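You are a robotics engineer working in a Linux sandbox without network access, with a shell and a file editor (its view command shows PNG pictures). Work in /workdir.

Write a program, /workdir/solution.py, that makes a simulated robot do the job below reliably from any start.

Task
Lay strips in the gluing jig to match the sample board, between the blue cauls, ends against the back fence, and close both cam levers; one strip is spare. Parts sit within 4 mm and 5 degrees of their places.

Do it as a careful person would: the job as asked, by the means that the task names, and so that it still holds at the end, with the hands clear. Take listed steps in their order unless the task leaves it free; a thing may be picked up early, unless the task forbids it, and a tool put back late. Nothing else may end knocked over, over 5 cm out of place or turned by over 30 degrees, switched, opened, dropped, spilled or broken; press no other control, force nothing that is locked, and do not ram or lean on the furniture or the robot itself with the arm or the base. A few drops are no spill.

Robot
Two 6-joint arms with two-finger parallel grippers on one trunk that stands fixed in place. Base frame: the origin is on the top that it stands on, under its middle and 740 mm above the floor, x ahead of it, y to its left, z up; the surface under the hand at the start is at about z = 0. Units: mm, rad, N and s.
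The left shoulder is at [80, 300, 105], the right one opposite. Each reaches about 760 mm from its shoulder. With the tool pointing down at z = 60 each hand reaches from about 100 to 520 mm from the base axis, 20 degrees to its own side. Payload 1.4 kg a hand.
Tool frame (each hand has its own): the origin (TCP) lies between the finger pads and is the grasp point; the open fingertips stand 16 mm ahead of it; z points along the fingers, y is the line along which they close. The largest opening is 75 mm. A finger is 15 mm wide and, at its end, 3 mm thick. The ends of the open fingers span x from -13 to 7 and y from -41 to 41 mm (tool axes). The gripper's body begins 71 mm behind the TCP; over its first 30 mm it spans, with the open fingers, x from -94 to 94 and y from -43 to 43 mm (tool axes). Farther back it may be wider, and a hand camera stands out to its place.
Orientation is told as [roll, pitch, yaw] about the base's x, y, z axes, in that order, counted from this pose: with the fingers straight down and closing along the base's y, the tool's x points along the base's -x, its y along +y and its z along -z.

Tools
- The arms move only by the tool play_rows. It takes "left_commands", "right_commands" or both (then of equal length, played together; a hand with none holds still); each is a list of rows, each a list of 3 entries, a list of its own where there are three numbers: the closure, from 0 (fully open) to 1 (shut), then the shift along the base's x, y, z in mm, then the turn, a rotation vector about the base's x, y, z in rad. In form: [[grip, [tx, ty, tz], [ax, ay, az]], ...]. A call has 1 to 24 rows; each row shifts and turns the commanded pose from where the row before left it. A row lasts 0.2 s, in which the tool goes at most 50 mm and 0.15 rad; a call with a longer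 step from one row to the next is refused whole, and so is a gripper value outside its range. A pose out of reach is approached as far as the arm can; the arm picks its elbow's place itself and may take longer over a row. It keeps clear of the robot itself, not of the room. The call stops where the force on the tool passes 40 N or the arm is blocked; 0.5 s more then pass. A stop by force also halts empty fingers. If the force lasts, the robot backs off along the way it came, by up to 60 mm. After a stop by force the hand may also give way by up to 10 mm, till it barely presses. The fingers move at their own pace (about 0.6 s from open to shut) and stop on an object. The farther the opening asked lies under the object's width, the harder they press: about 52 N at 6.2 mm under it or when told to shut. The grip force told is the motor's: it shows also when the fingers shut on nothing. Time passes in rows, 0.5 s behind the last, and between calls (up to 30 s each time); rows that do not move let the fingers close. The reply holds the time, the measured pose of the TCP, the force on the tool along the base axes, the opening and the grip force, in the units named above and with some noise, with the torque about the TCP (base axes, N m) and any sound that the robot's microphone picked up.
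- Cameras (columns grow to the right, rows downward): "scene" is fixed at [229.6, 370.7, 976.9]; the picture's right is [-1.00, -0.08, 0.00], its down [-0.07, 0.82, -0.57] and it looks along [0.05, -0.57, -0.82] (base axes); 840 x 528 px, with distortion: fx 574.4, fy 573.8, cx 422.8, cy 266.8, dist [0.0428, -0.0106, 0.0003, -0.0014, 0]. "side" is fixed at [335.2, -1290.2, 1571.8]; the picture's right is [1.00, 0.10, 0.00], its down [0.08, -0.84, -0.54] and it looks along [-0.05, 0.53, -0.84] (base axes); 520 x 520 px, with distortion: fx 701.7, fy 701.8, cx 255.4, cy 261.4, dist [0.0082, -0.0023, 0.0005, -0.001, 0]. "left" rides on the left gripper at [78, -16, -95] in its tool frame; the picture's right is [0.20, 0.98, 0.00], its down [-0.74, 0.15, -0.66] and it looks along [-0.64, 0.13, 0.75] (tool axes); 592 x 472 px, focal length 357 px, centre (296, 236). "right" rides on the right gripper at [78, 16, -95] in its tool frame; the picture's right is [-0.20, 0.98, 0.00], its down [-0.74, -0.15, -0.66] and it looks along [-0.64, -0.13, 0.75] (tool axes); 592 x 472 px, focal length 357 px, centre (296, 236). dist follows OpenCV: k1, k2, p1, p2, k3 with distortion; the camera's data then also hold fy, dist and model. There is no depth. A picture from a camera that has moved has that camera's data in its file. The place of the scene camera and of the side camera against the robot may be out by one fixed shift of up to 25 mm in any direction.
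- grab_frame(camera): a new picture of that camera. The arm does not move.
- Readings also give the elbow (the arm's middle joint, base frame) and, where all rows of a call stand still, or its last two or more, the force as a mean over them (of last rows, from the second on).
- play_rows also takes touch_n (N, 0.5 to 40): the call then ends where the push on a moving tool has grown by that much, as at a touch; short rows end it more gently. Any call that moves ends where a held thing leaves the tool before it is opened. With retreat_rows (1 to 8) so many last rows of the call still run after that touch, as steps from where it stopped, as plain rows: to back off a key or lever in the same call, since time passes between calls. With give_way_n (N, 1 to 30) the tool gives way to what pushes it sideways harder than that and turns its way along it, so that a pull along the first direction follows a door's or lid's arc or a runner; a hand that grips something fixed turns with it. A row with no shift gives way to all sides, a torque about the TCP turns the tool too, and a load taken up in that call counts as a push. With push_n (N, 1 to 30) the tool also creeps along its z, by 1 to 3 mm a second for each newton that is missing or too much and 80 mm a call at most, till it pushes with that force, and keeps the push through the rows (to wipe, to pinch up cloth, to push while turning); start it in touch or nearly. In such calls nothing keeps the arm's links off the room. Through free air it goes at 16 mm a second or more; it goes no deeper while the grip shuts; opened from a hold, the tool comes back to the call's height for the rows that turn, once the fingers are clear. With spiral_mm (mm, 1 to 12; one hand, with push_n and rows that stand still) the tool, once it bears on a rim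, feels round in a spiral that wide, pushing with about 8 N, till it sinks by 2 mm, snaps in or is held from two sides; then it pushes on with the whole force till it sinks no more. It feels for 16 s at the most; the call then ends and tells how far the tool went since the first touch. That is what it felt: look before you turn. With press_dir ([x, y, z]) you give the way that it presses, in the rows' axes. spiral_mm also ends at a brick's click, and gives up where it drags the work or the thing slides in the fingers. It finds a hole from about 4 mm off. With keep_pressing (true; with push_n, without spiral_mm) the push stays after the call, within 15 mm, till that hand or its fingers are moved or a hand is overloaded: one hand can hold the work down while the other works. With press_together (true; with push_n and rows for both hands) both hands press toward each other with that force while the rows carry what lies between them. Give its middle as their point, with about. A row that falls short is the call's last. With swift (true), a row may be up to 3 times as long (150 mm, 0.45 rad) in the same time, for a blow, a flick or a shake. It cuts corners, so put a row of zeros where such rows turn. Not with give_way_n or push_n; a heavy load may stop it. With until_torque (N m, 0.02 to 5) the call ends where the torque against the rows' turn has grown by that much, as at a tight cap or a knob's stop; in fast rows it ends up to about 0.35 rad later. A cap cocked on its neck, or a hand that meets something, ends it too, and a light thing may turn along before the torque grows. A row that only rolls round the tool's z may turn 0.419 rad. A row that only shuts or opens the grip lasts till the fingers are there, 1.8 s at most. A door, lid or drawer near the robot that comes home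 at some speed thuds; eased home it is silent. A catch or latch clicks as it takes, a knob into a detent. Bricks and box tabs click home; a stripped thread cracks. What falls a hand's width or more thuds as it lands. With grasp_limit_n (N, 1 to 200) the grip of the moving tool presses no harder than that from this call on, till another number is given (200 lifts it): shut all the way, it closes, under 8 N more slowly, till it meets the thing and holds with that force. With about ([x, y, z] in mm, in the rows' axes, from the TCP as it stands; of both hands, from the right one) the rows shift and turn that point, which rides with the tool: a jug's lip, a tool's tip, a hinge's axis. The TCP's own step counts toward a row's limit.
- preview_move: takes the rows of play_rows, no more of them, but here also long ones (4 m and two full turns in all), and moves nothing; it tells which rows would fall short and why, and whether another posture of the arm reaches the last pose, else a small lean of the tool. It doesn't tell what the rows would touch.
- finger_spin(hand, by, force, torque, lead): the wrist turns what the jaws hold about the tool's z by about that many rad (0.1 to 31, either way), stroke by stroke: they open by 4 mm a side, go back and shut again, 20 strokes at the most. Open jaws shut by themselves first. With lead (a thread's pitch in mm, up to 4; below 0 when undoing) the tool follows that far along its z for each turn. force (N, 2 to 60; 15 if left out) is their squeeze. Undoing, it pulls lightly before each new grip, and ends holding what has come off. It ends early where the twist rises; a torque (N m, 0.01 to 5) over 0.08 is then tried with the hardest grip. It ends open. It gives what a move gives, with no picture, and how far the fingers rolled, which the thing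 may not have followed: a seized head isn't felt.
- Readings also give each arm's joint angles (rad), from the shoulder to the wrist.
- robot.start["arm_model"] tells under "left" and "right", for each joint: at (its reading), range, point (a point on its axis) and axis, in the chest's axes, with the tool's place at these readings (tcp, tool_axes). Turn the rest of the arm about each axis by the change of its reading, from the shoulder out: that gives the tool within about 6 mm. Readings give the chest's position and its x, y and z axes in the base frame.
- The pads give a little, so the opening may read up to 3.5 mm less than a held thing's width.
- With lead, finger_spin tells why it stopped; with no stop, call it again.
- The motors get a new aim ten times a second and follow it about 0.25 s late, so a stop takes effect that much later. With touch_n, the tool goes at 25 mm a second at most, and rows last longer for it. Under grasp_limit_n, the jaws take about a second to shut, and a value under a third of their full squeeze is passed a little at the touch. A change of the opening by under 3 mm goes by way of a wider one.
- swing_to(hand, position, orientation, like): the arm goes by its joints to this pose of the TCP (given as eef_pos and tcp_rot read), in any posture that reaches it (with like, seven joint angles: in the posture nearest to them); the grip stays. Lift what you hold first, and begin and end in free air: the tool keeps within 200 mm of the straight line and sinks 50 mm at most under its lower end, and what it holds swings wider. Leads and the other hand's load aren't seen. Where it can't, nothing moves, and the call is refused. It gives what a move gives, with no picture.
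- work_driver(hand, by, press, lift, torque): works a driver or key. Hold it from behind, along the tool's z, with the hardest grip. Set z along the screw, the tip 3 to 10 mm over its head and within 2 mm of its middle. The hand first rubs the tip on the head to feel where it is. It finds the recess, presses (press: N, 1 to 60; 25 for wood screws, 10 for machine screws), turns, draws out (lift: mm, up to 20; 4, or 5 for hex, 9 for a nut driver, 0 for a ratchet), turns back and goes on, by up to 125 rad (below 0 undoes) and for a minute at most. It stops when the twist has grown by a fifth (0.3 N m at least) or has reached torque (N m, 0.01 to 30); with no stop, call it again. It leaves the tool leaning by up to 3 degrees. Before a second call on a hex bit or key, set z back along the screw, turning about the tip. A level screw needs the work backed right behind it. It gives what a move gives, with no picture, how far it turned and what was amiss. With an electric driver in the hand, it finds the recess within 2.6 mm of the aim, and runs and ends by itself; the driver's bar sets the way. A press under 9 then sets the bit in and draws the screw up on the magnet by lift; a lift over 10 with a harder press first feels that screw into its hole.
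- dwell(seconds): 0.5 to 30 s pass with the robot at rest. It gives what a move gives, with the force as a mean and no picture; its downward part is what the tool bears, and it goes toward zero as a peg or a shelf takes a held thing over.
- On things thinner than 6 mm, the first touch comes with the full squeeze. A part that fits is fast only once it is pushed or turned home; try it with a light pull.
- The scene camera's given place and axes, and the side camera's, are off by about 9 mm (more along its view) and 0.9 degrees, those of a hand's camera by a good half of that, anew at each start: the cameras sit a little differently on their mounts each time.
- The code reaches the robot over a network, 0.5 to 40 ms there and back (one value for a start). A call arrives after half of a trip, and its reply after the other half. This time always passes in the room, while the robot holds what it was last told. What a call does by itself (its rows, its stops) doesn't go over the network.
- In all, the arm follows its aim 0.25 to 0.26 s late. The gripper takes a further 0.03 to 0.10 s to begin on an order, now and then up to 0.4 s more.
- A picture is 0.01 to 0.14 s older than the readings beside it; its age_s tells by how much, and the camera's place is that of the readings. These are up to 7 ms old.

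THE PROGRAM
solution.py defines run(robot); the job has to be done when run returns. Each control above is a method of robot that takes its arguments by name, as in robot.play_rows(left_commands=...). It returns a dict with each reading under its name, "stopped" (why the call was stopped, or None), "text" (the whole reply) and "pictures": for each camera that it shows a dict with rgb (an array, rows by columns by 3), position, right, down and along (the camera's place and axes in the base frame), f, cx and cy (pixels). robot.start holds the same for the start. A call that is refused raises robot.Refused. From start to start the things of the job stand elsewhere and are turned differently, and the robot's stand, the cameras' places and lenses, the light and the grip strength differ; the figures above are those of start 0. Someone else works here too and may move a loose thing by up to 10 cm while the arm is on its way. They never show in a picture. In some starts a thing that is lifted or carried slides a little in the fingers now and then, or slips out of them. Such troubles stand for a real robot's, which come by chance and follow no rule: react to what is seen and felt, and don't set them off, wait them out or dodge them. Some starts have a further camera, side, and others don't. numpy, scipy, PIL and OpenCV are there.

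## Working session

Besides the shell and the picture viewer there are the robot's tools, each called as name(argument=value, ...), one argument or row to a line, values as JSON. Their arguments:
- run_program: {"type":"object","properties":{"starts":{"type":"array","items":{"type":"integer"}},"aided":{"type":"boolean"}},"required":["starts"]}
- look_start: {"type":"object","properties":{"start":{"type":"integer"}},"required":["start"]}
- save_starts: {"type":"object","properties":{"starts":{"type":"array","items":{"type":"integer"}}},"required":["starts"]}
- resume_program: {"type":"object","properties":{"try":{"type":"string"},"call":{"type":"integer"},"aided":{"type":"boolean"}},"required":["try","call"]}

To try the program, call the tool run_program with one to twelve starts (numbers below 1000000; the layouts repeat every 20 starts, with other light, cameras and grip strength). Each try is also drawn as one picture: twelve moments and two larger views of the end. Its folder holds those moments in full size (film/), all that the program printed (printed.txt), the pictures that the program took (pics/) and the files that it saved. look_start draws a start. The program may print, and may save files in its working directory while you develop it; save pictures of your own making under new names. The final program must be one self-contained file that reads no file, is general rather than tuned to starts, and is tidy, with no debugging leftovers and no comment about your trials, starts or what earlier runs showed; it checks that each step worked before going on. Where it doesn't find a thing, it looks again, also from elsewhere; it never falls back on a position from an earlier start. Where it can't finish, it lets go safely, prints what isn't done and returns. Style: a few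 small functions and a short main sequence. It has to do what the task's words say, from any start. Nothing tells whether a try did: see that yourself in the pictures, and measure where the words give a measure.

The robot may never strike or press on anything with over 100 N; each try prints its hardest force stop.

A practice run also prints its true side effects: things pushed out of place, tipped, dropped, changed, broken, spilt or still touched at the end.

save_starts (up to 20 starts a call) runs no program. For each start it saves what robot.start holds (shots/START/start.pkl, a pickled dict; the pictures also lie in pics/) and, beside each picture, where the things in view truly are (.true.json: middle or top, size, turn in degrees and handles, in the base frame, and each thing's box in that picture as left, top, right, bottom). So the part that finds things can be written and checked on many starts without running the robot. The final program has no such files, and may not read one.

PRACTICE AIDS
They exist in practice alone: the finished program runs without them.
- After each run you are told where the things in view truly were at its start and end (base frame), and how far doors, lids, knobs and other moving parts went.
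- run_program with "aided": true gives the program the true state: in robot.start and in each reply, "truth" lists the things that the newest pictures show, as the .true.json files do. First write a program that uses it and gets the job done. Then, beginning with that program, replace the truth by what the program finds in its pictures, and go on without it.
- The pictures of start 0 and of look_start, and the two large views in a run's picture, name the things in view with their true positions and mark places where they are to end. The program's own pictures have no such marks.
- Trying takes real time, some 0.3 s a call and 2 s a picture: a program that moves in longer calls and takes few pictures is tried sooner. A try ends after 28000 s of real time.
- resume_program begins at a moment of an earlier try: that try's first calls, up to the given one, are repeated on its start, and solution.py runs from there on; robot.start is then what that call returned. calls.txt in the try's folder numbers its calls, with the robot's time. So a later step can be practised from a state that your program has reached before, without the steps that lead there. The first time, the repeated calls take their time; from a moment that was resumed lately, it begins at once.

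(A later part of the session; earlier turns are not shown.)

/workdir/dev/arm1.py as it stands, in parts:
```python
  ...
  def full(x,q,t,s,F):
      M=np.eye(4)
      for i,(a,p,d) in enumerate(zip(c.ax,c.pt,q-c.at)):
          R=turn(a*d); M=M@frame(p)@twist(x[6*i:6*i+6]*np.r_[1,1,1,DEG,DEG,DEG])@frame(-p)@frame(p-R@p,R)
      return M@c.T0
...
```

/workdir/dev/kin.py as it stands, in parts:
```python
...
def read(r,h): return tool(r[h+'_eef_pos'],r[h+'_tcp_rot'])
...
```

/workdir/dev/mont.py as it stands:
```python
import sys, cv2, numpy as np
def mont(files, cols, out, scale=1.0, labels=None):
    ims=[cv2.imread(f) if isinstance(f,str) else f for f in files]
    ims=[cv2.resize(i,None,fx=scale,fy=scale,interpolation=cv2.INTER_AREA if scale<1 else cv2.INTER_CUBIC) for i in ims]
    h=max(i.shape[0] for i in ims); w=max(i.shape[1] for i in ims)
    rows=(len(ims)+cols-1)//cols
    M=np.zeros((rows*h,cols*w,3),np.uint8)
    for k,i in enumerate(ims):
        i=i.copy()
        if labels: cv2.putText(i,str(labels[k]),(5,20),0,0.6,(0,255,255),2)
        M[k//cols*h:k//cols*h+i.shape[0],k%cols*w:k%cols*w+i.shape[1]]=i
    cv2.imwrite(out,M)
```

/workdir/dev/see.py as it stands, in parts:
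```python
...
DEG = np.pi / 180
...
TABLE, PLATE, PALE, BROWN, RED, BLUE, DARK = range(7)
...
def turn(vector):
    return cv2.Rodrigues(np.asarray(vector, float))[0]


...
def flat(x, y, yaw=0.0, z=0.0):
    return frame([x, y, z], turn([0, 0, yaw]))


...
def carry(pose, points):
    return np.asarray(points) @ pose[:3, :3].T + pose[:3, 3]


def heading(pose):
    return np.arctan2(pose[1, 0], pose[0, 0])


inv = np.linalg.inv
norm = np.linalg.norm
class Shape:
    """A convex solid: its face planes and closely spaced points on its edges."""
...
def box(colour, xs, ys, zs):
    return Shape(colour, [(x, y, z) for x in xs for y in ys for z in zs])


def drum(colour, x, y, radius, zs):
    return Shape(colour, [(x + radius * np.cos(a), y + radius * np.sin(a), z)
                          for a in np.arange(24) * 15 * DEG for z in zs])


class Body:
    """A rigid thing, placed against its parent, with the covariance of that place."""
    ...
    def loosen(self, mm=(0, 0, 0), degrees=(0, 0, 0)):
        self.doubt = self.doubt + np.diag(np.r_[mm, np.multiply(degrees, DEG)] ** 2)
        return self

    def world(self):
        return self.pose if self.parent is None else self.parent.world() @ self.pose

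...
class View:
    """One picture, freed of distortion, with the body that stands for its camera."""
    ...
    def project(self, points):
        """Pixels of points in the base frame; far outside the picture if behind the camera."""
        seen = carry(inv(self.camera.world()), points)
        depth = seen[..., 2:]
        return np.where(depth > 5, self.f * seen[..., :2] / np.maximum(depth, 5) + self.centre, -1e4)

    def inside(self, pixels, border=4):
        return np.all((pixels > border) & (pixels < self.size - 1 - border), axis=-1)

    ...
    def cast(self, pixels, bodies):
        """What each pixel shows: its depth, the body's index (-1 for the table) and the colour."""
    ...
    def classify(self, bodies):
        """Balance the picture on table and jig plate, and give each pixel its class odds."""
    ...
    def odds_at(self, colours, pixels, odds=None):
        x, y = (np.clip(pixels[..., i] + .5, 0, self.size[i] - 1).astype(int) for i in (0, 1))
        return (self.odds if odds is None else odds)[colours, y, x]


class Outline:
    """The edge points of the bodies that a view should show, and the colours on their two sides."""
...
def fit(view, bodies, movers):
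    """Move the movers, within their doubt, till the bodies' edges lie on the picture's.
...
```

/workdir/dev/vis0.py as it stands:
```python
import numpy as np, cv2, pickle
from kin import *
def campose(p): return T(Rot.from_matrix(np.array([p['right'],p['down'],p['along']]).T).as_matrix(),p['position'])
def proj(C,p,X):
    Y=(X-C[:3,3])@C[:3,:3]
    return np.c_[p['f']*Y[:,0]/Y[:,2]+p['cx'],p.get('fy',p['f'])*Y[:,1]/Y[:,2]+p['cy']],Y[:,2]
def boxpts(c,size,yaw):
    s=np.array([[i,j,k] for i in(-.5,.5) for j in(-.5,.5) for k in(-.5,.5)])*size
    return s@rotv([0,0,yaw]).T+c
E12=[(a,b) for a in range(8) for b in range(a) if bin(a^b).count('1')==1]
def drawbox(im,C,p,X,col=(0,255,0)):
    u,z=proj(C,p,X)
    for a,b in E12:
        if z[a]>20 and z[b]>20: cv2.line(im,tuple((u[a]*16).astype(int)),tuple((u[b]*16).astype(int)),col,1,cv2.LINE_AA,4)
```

View /workdir/view/a.png

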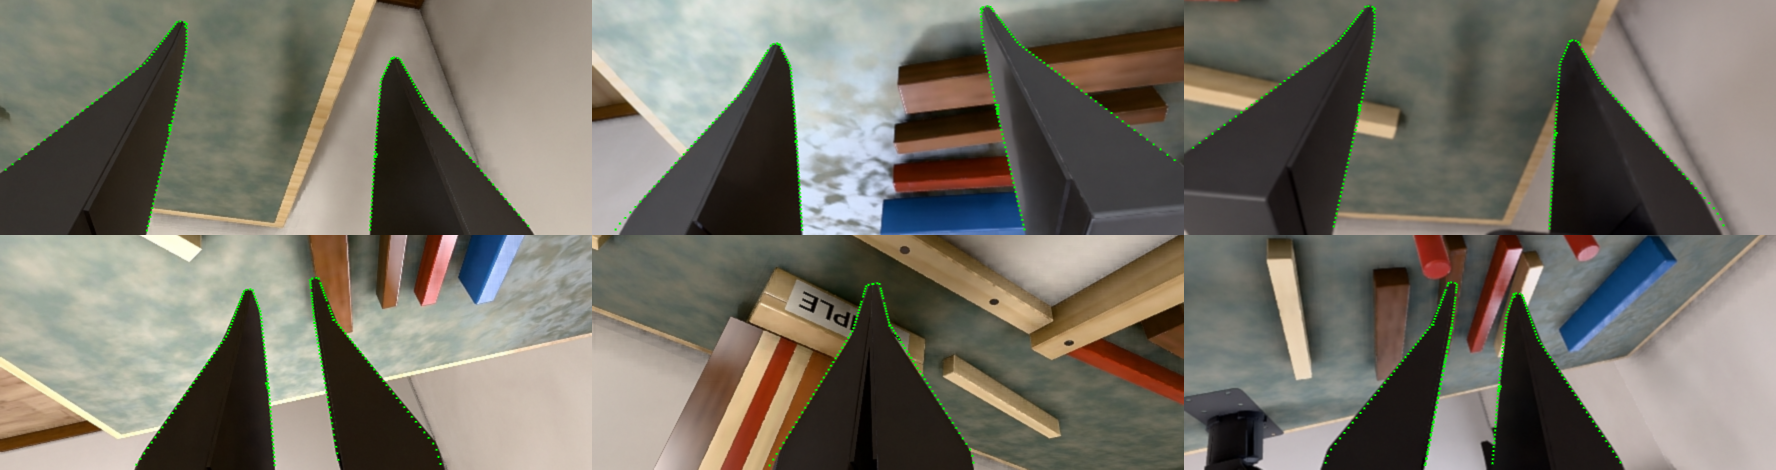

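```bash
cd /workdir; cat > dev/models.py <<'E'


# ---------------------------------------------------------------- the things

LENGTH = 200
KINDS = {  # colour, width, height
    "caul": (BLUE, 20, 40), "maple": (PALE, 16, 22), "padauk": (RED, 16, 22),
    "narrow walnut": (BROWN, 16, 22), "wide walnut": (BROWN, 30, 22), "cherry": (BROWN, 34, 22),
}
# The jig's frame has its origin under the near cam's pivot, x toward the back fence, y toward the side fence.
BED, BACK_FENCE, SIDE_FENCE = 12.5, 153.5, 276
LEVER_OPEN, LEVER_SHUT, LEVER_LENGTH = -80 * DEG, -180 * DEG, 63.2


class Part(Body):
    """A strip or caul; its frame has x along it and the origin in its middle."""

    def __init__(self, name, pose):
        super().__init__(name, [], pose)
        self.rename(name)

    def rename(self, name):
        self.name = name
        self.colour, self.width, self.height = KINDS[name]
        self.shapes = [box(self.colour, *[(-size / 2, size / 2) for size in (LENGTH, self.width, self.height)])]


def make_jig(pose):
    """The jig and its two cam levers."""
    jig = Body("jig", [box(PLATE, (-63, 176), (-63, 300), (0, BED)),
                       box(PALE, (-63, 178), (SIDE_FENCE, 300), (BED, 41)),
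                       box(PALE, (BACK_FENCE, 178), (41, SIDE_FENCE), (BED, 26.7))], pose)
    lever = [drum(PALE, -1.1, -16.9, 28, (15, 35)), box(PALE, (-12, 73.7), (-8.4, 8.4), (37.4, 45)),
             drum(RED, LEVER_LENGTH, 0, 8.9, (45, 80))]
    return [jig] + [Body("lever", lever, flat(x, 0, LEVER_OPEN), jig) for x in (0, 110)]


def make_fingers(tool, opening):
    tip = [(7.6, -.7, 11), (7.6, 2.2, 11), (-4, -.7, 11), (-4, 2, 11)]
    knee = [(7.3, -.3, -11.4), (7.3, 5.7, -11.4), (-23, -.3, -11.4)]
    root = [(8.3, 4.6, -56.4), (8.3, 23.2, -56.4), (-65.8, 3.2, -56.4),
            (8.3, 4.6, -80), (8.3, 22.3, -80), (-75.8, 3.2, -80)]
    return Body("fingers", [Shape(DARK, np.add(corners, [0, opening / 2, 0]) * [1, side, 1])
                            for side in (-1, 1) for corners in (tip + knee, knee + root)], np.eye(4), tool)


# ---------------------------------------------------------------- finding things in a picture

CELL = 4
FLOOR = np.mgrid[-100:800:CELL, -900:900:CELL].transpose(1, 2, 0).astype(float)


def floor_map(view, image, z):
    """A picture's values as they lie on the level z, in the cells of FLOOR."""
    pixels = view.project(np.dstack([FLOOR, np.full(FLOOR.shape[:2], z)])).astype(np.float32)
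    return cv2.remap(image, pixels, None, cv2.INTER_LINEAR)


def patch(length, width, yaw):
    """A filter that averages a floor map over a turned rectangle."""
    reach = int(np.hypot(length, width) / 2 / CELL) + 1
    x, y = np.mgrid[-reach:reach + 1, -reach:reach + 1] * CELL
    along, across = x * np.cos(yaw) + y * np.sin(yaw), y * np.cos(yaw) - x * np.sin(yaw)
    return (np.clip((length / 2 - abs(along)) / CELL + .5, 0, 1)
            * np.clip((width / 2 - abs(across)) / CELL + .5, 0, 1)).astype(np.float32)


def ringed(length, width, ends, sides, yaw):
    """Filters for the mean over a rectangle, over the bands at its ends and over those at its sides."""
    size = len(patch(length + 2 * ends, width + 2 * sides, yaw))
    core, longer, wider = (np.pad(p, (size - len(p)) // 2) for p in (
        patch(length, width, yaw), patch(length + 2 * ends, width, yaw), patch(length, width + 2 * sides, yaw)))
    return [p / p.sum() for p in (core, longer - core, wider - core)]


def peaks(scores, yaws, least, count, apart):
    """The best places (x, y, yaw) in a stack of floor maps, one map for each yaw."""
    best, yaw = np.max(scores, 0), np.array(yaws)[np.argmax(scores, 0)]
    found = []
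    while len(found) < count and best.max() > least:
        at = np.unravel_index(best.argmax(), best.shape)
        found.append((best[at], *FLOOR[at], yaw[at]))
        local = (FLOOR - FLOOR[at]) @ turn([0, 0, yaw[at]])[:2, :2]
        best[np.all(abs(local) < apart, axis=2)] = -1
    return found


def find_jig(view):
    """The jig and its levers, if the picture shows them."""
    plate = floor_map(view, view.odds[PLATE] + view.odds[PALE], BED)
    table = floor_map(view, view.odds[TABLE], 0)
    yaws, scores = np.arange(-30, 31, 10) * DEG, []
    for yaw in yaws:
        core, ends, sides = ringed(240, 364, 28, 28, yaw)
        scores.append(cv2.filter2D(plate - table, -1, core) + cv2.filter2D(table, -1, (ends + sides) / 2))
    best, least = None, .5
    for _, x, y, yaw in peaks(scores, yaws, .5, 3, (50, 50)):
        bodies = make_jig(flat(x, y, yaw) @ flat(-57, -118))
        for mm, degrees in ((20, 6), (5, 1.5)):
            count, share = fit(view, bodies, [bodies[0].loosen((mm, mm, mm / 3), (degrees / 10, degrees / 10, degrees))])
        if count.sum() > 100 and share @ count / count.sum() > least:
            best, least = bodies, share @ count / count.sum()
    return best


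def cover(view, bodies, body, colour):
    """The mean odds of a colour where the picture should show the body, and the share of it in view."""
    points = carry(body.world(), np.mgrid[-.47:.47:40j, -.25:.25:2j, -.25:.25:2j].reshape(3, -1).T
                   * [LENGTH, body.width, body.height])
    pixels = view.project(points)
    pixels = pixels[view.inside(pixels)]
    pixels = pixels[view.cast(pixels, bodies)[1] == bodies.index(body)]
    return (view.odds_at(colour, pixels).mean() if len(pixels) else 0), len(pixels) / len(points)


def redness(view, part):
    """How much redder than green a part's top is, against the table's brightness around it."""
    along = np.linspace(-85, 85, 30)

    def light(across, z):
        pixels = view.project(carry(part.world(), [(x, y, z) for x in along for y in across]))
        x, y = pixels[view.inside(pixels)].round().astype(int).T
        return view.rgb[y, x] ** 2.2, view.odds[TABLE, y, x] > .5

    top, _ = light((-6, 0, 6), part.height / 2)
    around, table = light((-75, -60, -45, -30, 30, 45, 60, 75), -part.height / 2)
    if table.sum() < 10 or len(top) < 10:
        return 0
    grey = np.percentile(around[table], 70, axis=0)
    return np.median(top[:, 0] / grey[0] - top[:, 1] / grey[1])


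def find_parts(view, bodies):
    """The parts that a picture shows besides the known bodies."""
    pixels = np.mgrid[0:view.size[1]:3, 0:view.size[0]:3][::-1].transpose(1, 2, 0)
    _, owner, colours = (a.reshape(pixels.shape[:2]) for a in view.cast(pixels.reshape(-1, 2), bodies))
    yaws, guesses = np.arange(0, 180, 5) * DEG, []
    for name in ("caul", "maple", "padauk", "narrow walnut", "wide walnut"):
        colour, width, height = KINDS[name]
        known = cv2.dilate(((owner >= 0) & np.isin(colours, (colour, DARK))).astype(np.uint8), np.ones((2, 2)))
        odds = view.odds[colour] * (1 - cv2.resize(known, tuple(view.size)))
        levels = [floor_map(view, odds, z) for z in (2, height / 2, height - 2)]
        solid = (np.min(levels, 0) + np.mean(levels, 0)) / 2
        if cv2.blur(solid, (3, 3)).max() > .5:
            filters = [ringed(LENGTH, width, 14, 8, yaw) for yaw in yaws]
            scores = [cv2.filter2D(solid, -1, core - .6 * ends - .6 * sides) for core, ends, sides in filters]
            guesses += [(*peak, name) for peak in peaks(scores, yaws, .36, 6, (150, 14))]
    found = []
    for score, x, y, yaw, name in sorted(guesses, reverse=True):
        part = Part(name, flat(x, y, yaw, KINDS[name][2] / 2)).loosen((6, 3, 0), (0, 0, 2))
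        near = [body for body in bodies + found
                if not isinstance(body, Part) or norm(body.world()[:3, 3] - part.pose[:3, 3]) < 230]
        if any(isinstance(body, Part) and overlap(part, body) > 5 for body in near):
            continue
        count, share = fit(view, near + [part], [part])
        filled, shown = cover(view, near + [part], part, part.colour)
        part.dbg=(score,share[-1],filled,shown,count[-1],redness(view, part))
        if share[-1] > .3 and filled > .3 and shown > .3:
            if name == "wide walnut" and redness(view, part) > 1.9:
                part.rename("cherry")
            found.append(part)
    return found


def depth_in(body, points):
    """How deep each point lies in a body; less than zero outside."""
    local = carry(inv(body.world()), points)
    return np.max([-(local @ shape.planes[:, :3].T + shape.planes[:, 3]).max(-1) for shape in body.shapes], 0)


def overlap(part, other):
    return part.width / 2 + depth_in(other, carry(part.world(), np.outer(np.linspace(-90, 90, 19), [1, 0, 0]))).max()
E
cat > dev/t2.py <<'E'
import os; os.environ['OMP_NUM_THREADS']='1'; os.environ['OPENBLAS_NUM_THREADS']='1'
import sys,pickle,time,json; sys.path.insert(0,'/workdir/dev')
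exec(open('/workdir/dev/see.py').read()+open('/workdir/dev/models.py').read())
cv2.setNumThreads(1)
from vis0 import campose
from mont import mont
np.set_printoptions(precision=2,suppress=True,linewidth=170)
def draw(v,bodies,z=1):
    im=cv2.resize(v.rgb[...,::-1].astype(np.uint8),None,fx=z,fy=z,interpolation=cv2.INTER_CUBIC); o=Outline(v,bodies,3)
    for k in o.pixels: cv2.circle(im,tuple((((k+.5)*z-.5)*16).astype(int)),8,(0,255,0),-1,cv2.LINE_AA,4)
    return im
if __name__=='__main__':
  camn=sys.argv[1]; rows=[]
  for i in range(20):
    s=pickle.load(open(f'/workdir/shots/{i}/start.pkl','rb')); tr=json.load(open(f'/workdir/shots/{i}/pics/000_scene.true.json'))['things']
    piv=[t for t in tr if t['name']=='near cam lever'][0]['pivot']; t0=time.time()
    p=s['pictures'][camn]; cam=Body('cam',[],campose(p)); v=View(p,cam); v.classify([]); B=find_jig(v)
    if B is None: print(i,'no jig'); continue
    j=B[0]; e=j.pose[:3,3]-[*piv[:2],0]; t1=time.time()
    cam.pose=flat(*piv[:2])@inv(j.pose)@cam.pose; j.pose=flat(*piv[:2]); cam.loosen((10,10,10),(.5,.5,.5))
    n,q=fit(v,B,[cam]); F=find_parts(v,B); t2=time.time()
    msg=[]; used=0; errs=[]
    for f in F:
        d=[(norm(f.pose[:2,3]-t['centre'][:2]),t) for t in tr if 'size' in t]; d,t=min(d,key=lambda x:x[0])
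        ok=d<15; rows.append((ok,f.name in t['name'],'cherry' in t['name'],f.width,d,*f.dbg))
        if ok: used+=1; errs.append(d)
        if not ok or f.name not in t['name']: msg.append(f"{'FALSE' if not ok else 'NAME'} {f.name} {t['name']} {d:.0f} {np.array(f.dbg)}")
    print(i,'jig',e.round(0),round(heading(j.pose)/DEG,1),round(q@n/n.sum(),2),'found',used,'err',np.round([np.mean(errs),np.max(errs)],1),f'{t1-t0:.1f} {t2-t1:.1f}s',*msg)
    cv2.imwrite(f'/workdir/view/d{i}.png',draw(v,B+F))
  R=np.array(rows,float); G=R[R[:,0]==1]
  print('true pct',np.percentile(G[:,5:10],[0,3,10,50],axis=0)); print('cherry',np.sort(G[G[:,2]==1,10])); print('walnut',np.sort(G[(G[:,2]==0)&(G[:,3]>25),10]))
E
python3 dev/t2.py scene
```

```text
0 jig [ -7. -11.  32.] 0.0 0.77 found 10 err [1.2 1.9] 1.6 4.2s NAME cherry wide walnut strip 2 [ 0.7   0.82  0.98  1.   82.    2.41] FALSE maple narrow maple strip 40 [ 0.43  0.63  0.69  1.   53.    1.2 ] FALSE maple narrow maple strip 288 [ 0.43  0.46  0.84  1.   56.    0.  ] FALSE maple narrow maple strip 262 [ 0.4   0.41  0.66  1.   55.    0.  ] FALSE wide walnut narrow maple strip 167 [ 0.38  0.45  0.81  1.   54.    0.69] FALSE narrow walnut narrow maple strip 262 [ 0.36  0.54  0.91  1.   59.    0.29]
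1 jig [-17.   0.  -1.] 0.0 0.79 found 8 err [2.8 7.3] 1.6 3.7s NAME wide walnut narrow walnut strip 7 [ 0.49  0.53  0.67  1.   42.    0.84] FALSE maple narrow maple strip 239 [ 0.44  0.55  0.77  1.   54.    1.74] FALSE narrow walnut narrow maple strip 343 [ 0.38  0.37  0.93  1.   60.    0.57] FALSE maple narrow maple strip 227 [ 0.36  0.43  0.69  1.   56.    0.  ]
2 jig [ 2. -9. 17.] 0.0 0.64 found 7 err [ 3.8 10.9] 1.4 4.6s FALSE maple narrow maple strip 268 [ 0.46  0.53  0.83  1.   49.   26.3 ] FALSE maple narrow maple strip 301 [ 0.45  0.49  0.79  1.   49.    0.  ] FALSE wide walnut narrow maple strip 325 [ 0.45  0.62  0.98  1.   37.    0.  ] FALSE padauk narrow maple strip 280 [ 0.41  0.84  0.88  0.8  33.    0.  ] FALSE maple narrow maple strip 268 [ 0.4   0.48  0.71  1.   46.    2.66] FALSE narrow walnut narrow maple strip 245 [ 0.4   0.55  0.96  1.   46.    0.69] FALSE maple narrow maple strip 300 [ 0.4   0.72  0.8   0.93 33.    2.97]
3 jig [ 3. -9. 31.] 0.0 0.76 found 11 err [2.2 6.6] 1.3 4.1s NAME wide walnut narrow walnut strip 7 [ 0.57  0.61  0.64  1.   78.    1.17] FALSE narrow walnut narrow maple strip 141 [ 0.4   0.69  0.98  1.   41.    0.77]
4 jig [-29.  -6.  -2.] 0.0 0.77 found 10 err [3.2 9.5] 1.2 3.9s NAME wide walnut narrow walnut strip 6 [ 0.58  0.74  0.58  1.   58.    0.64] FALSE maple narrow maple strip 281 [ 0.43  0.48  0.8   1.   42.    2.37] FALSE maple wide cherry strip 341 [ 0.38  0.52  0.63  1.   30.    1.44] FALSE narrow walnut narrow maple strip 325 [ 0.38  0.41  0.86  1.   43.    0.99]
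5 jig [10.  5. 17.] 0.0 0.68 found 10 err [2.3 3.9] 1.6 4.1s FALSE maple blue caul 351 [ 0.45  0.49  0.73  1.   37.    1.38] FALSE maple narrow maple strip 239 [ 0.38  0.42  0.67  1.   50.    2.  ] FALSE narrow walnut narrow maple strip 147 [ 0.37  0.68  0.96  1.   45.    0.71]
6 jig [8. 4. 6.] 0.0 0.72 found 8 err [2.3 4.1] 1.3 5.0s NAME cherry wide walnut strip 2 [ 0.53  0.85  0.97  1.   47.    2.69] FALSE narrow walnut narrow walnut strip 27 [ 0.52  0.68  0.82  1.   68.    0.7 ] FALSE padauk narrow maple strip 278 [ 0.44  0.5   0.77  1.   38.    0.  ] FALSE padauk narrow padauk strip 46 [ 0.44  0.58  0.68  1.   60.    1.56] FALSE wide walnut narrow maple strip 198 [ 0.43  0.46  0.95  1.   38.    0.77] FALSE maple narrow maple strip 292 [ 0.42  0.58  0.87  1.   38.    0.  ] FALSE wide walnut narrow padauk strip 357 [ 0.42  0.39  0.82  0.99 47.    0.44] FALSE padauk narrow maple strip 216 [ 0.4   0.51  0.72  1.   36.    2.49] FALSE maple narrow maple strip 209 [ 0.39  0.8   0.84  0.62 24.    2.6 ] FALSE maple narrow maple strip 267 [ 0.39  0.68  0.83  0.71 23.    0.  ] FALSE maple narrow padauk strip 326 [ 0.37  0.67  0.83  0.96 59.    1.41]
7 jig [-18.  -5.  -2.] 0.0 0.74 found 4 err [1.6 2.1] 1.4 4.8s FALSE narrow walnut narrow walnut strip 22 [ 0.47  0.75  0.89  0.98 40.    0.71] FALSE wide walnut narrow maple strip 190 [ 0.46  0.56  0.97  1.   39.    0.76] FALSE maple narrow maple strip 26 [ 0.46  0.68  0.82  1.   45.    1.14] FALSE maple narrow maple strip 211 [ 0.46  0.54  0.92  1.   37.    2.39] FALSE maple narrow maple strip 247 [ 0.45  0.57  0.9   1.   39.    0.  ] FALSE maple narrow maple strip 190 [ 0.45  0.62  0.85  1.   36.    2.49] FALSE maple narrow maple strip 275 [ 0.44  0.59  0.91  1.   40.    0.  ] FALSE wide walnut narrow maple strip 213 [ 0.44  0.61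  0.96  1.   34.    0.  ] FALSE maple narrow padauk strip 310 [ 0.43  0.58  0.82  1.   72.    1.09] FALSE padauk narrow maple strip 262 [ 0.43  0.82  0.8   1.   26.    0.  ] FALSE caul blue caul 34 [ 0.42  0.67  0.91  0.97 41.   -0.96]
8 jig [ 7. 14. 15.] 0.0 0.77 found 9 err [ 2.5 10.7] 1.6 4.8s FALSE padauk narrow padauk strip 50 [ 0.47  0.68  0.78  1.   37.    1.86] NAME narrow walnut wide cherry strip 11 [ 0.46  0.62  0.89  1.   36.    3.18] FALSE wide walnut wide walnut strip 72 [ 0.42  0.46  0.62  1.   39.    1.37] FALSE narrow walnut striped sample board 128 [ 0.38  0.32  0.89  1.   56.    0.64] FALSE narrow walnut narrow maple strip 126 [ 0.37  0.44  0.57  1.   48.    0.75] FALSE caul wide cherry strip 192 [ 0.37  0.33  0.74  1.   36.   -0.03] FALSE maple narrow maple strip 292 [ 0.36  0.55  0.7   1.   36.    0.62]
9 jig [ 1. -1. 18.] 0.0 0.79 found 10 err [ 2.1 11.6] 1.3 4.0s NAME cherry wide walnut strip 2 [ 0.59  0.89  0.98  1.   39.    2.74] NAME narrow walnut wide cherry strip 12 [ 0.36  0.45  0.85  1.   43.    2.02] FALSE narrow walnut narrow maple strip 156 [ 0.36  0.62  0.95  1.   46.    0.91]
10 jig [-11.  -3.   3.] 0.0 0.72 found 5 err [2.3 2.7] 1.2 3.3s FALSE padauk narrow padauk strip 21 [ 0.44  0.57  0.81  1.   27.    9.57] FALSE narrow walnut striped sample board 126 [ 0.37  0.65  0.68  1.   35.    1.27]
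11 jig [-4. -3.  9.] 0.0 0.64 found 10 err [3.2 9.8] 1.3 4.0s FALSE narrow walnut narrow maple strip 271 [ 0.44  0.59  0.72  1.   53.    0.4 ] FALSE wide walnut narrow walnut strip 46 [ 0.43  0.36  0.6   1.   86.    0.39] FALSE maple narrow maple strip 254 [ 0.39  0.43  0.8   1.   48.    2.14]
12 jig [-3. -0. 17.] 0.0 0.79 found 10 err [1.7 3.5] 1.3 3.8s FALSE maple narrow padauk strip 268 [ 0.36  0.34  0.77  1.   50.    4.27] FALSE narrow walnut narrow maple strip 336 [ 0.36  0.63  0.7   1.   56.    0.32]
13 jig [ 29. -23.  29.] 0.0 0.79 found 8 err [ 5.4 15. ] 1.5 4.1s FALSE padauk narrow maple strip 285 [ 0.52  0.56  0.81  1.   41.    0.  ] FALSE wide walnut narrow maple strip 312 [ 0.52  0.58  0.94  1.   43.    0.  ] FALSE wide walnut narrow maple strip 248 [ 0.5   0.5   0.96  1.   42.    0.67] FALSE padauk narrow maple strip 277 [ 0.48  0.53  0.79  1.   39.    2.09] FALSE padauk narrow padauk strip 32 [ 0.46  0.76  0.82  0.98 59.    1.81] FALSE narrow walnut narrow maple strip 343 [ 0.46  0.31  0.87  0.97 62.    0.52] FALSE maple narrow maple strip 272 [ 0.42  0.6   0.85  1.   42.    0.  ] FALSE maple narrow maple strip 308 [ 0.41  0.8   0.87  0.75 28.    0.  ] FALSE narrow walnut narrow maple strip 253 [ 0.4   0.43  0.97  1.   41.    3.86] FALSE maple narrow maple strip 266 [ 0.39  0.81  0.82  0.75 26.    1.86]
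14 jig [-13.  -5.  24.] 0.0 0.77 found 7 err [2.7 5.3] 1.2 3.4s NAME cherry wide walnut strip 2 [ 0.59  0.82  0.96  1.   84.    3.57] FALSE padauk narrow padauk strip 16 [ 0.59  0.69  0.96  1.   36.    2.67] FALSE maple striped sample board 140 [ 0.43  0.46  0.86  1.   46.    0.  ] FALSE maple striped sample board 170 [ 0.42  0.45  0.72  1.   45.    0.  ] FALSE narrow walnut striped sample board 172 [ 0.41  0.58  0.95  1.   43.    0.5 ] FALSE maple blue caul 246 [ 0.39  0.46  0.67  1.   40.    1.15] FALSE maple striped sample board 57 [ 0.39  0.31  0.82  1.   55.    1.9 ] FALSE wide walnut striped sample board 81 [ 0.38  0.63  0.88  0.99 38.    0.  ] FALSE padauk striped sample board 151 [ 0.38  0.85  0.88  0.76 31.    0.  ]
15 jig [-6. -4. 12.] 0.0 0.56 found 8 err [2.5 3.9] 1.2 3.6s FALSE padauk wide walnut strip 44 [ 0.53  0.66  0.77  1.   45.    2.26] FALSE narrow walnut narrow maple strip 177 [ 0.5   0.54  0.81  1.   54.    0.73] FALSE narrow walnut striped sample board 91 [ 0.44  0.47  0.88  1.   56.    2.95] FALSE narrow walnut striped sample board 33 [ 0.44  0.37  0.94  1.   59.    3.25] FALSE maple narrow maple strip 24 [ 0.4   0.61  0.61  1.   45.    6.48] FALSE cherry striped sample board 137 [ 0.4   0.38  0.9   1.   61.    2.15] FALSE maple narrow maple strip 64 [ 0.37  0.51  0.5   1.   46.    1.77]
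16 jig [ 2. 14. 31.] 0.0 0.79 found 5 err [3.  9.5] 1.4 4.4s NAME cherry wide walnut strip 1 [ 0.55  0.82  0.97  1.   45.    1.99] FALSE wide walnut narrow walnut strip 69 [ 0.46  0.48  0.59  1.   80.    0.67] FALSE narrow walnut narrow walnut strip 18 [ 0.45  0.53  0.67  1.   77.    0.72] FALSE maple narrow maple strip 29 [ 0.44  0.71  0.78  1.   51.    1.8 ] FALSE maple narrow maple strip 205 [ 0.43  0.45  0.88  1.   44.    0.  ] FALSE caul blue caul 57 [ 0.43  0.55  0.74  1.   77.   -0.62] FALSE padauk narrow padauk strip 32 [ 0.38  0.45  0.58  1.   76.    1.64] FALSE narrow walnut narrow maple strip 82 [ 0.37  0.57  0.95  1.   39.    0.7 ] FALSE maple narrow maple strip 173 [ 0.37  0.46  0.67  1.   42.    0.  ] FALSE maple narrow maple strip 113 [ 0.37  0.51  0.63  1.   39.    2.75] NAME narrow walnut wide cherry strip 9 [ 0.37  0.41  0.77  1.   45.    4.96] FALSE maple narrow maple strip 33 [ 0.37  0.84  0.79  0.95 34.    3.35] FALSE padauk narrow maple strip 189 [ 0.37  0.82  0.91  0.75 27.    0.  ]
17 jig [11.  8. 13.] 0.0 0.75 found 10 err [1.4 2.6] 1.2 3.9s NAME cherry wide walnut strip 3 [ 0.65  0.84  0.97  1.   82.    2.14] FALSE caul blue caul 80 [ 0.42  0.5   0.64  0.86 49.   -0.23] FALSE maple narrow maple strip 316 [ 0.39  0.43  0.8   1.   52.    0.  ] FALSE narrow walnut narrow maple strip 203 [ 0.39  0.54  0.97  1.   44.    0.58] FALSE maple narrow maple strip 293 [ 0.38  0.44  0.63  1.   50.    0.  ] FALSE wide walnut narrow maple strip 268 [ 0.37  0.61  0.9   0.99 37.    0.  ]
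18 jig [  2. -14.  17.] 0.0 0.76 found 8 err [2.  3.9] 1.3 4.3s FALSE wide walnut narrow padauk strip 237 [ 0.56  0.52  0.94  1.   42.    0.  ] FALSE narrow walnut narrow padauk strip 177 [ 0.53  0.44  0.97  1.   35.    0.75] FALSE caul blue caul 33 [ 0.51  0.55  0.82  0.99 54.   -0.59] FALSE padauk narrow padauk strip 273 [ 0.46  0.51  0.75  1.   40.    0.  ] FALSE padauk narrow padauk strip 205 [ 0.41  0.46  0.7   1.   38.    2.32] FALSE maple narrow padauk strip 259 [ 0.4   0.76  0.85  0.76 25.    0.  ] FALSE maple narrow padauk strip 218 [ 0.39  0.81  0.83  0.89 25.    2.87] FALSE maple narrow padauk strip 288 [ 0.39  0.57  0.84  1.   41.    0.  ] FALSE narrow walnut blue caul 290 [ 0.39  0.31  0.96  1.   41.    2.74] FALSE maple narrow padauk strip 198 [ 0.39  0.75  0.82  0.75 23.    2.47] FALSE maple narrow padauk strip 238 [ 0.38  0.46  0.8   1.   57.    1.95]
19 jig [ 6.  6. -7.] 0.0 0.8 found 9 err [2.2 3. ] 0.8 3.3s FALSE narrow walnut narrow maple strip 154 [ 0.4   0.52  0.95  1.   39.    2.  ] NAME narrow walnut wide walnut strip 2 [ 0.38  0.58  0.84  1.   28.    0.6 ] FALSE narrow walnut narrow maple strip 250 [ 0.38  0.68  0.73  1.   54.    0.16]
true pct [[ 0.36  0.41  0.52  0.88 21.  ]
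 [ 0.37  0.56  0.64  0.96 30.96]
 [ 0.41  0.65  0.75  1.   36.  ]
 [ 0.53  0.83  0.94  1.   52.  ]]
cherry [1.93 2.02 2.06 2.17 2.32 2.33 2.48 2.96 3.18 3.34 4.96]
walnut [0.42 0.44 0.54 0.56 0.59 0.64 0.64 0.65 0.71 0.75 0.78 0.8  0.84 0.87 0.88 0.98 1.06 1.1  1.14 1.17 1.18 1.22 1.3  1.44 1.99 2.14 2.41 2.69 2.74 3.57]
```

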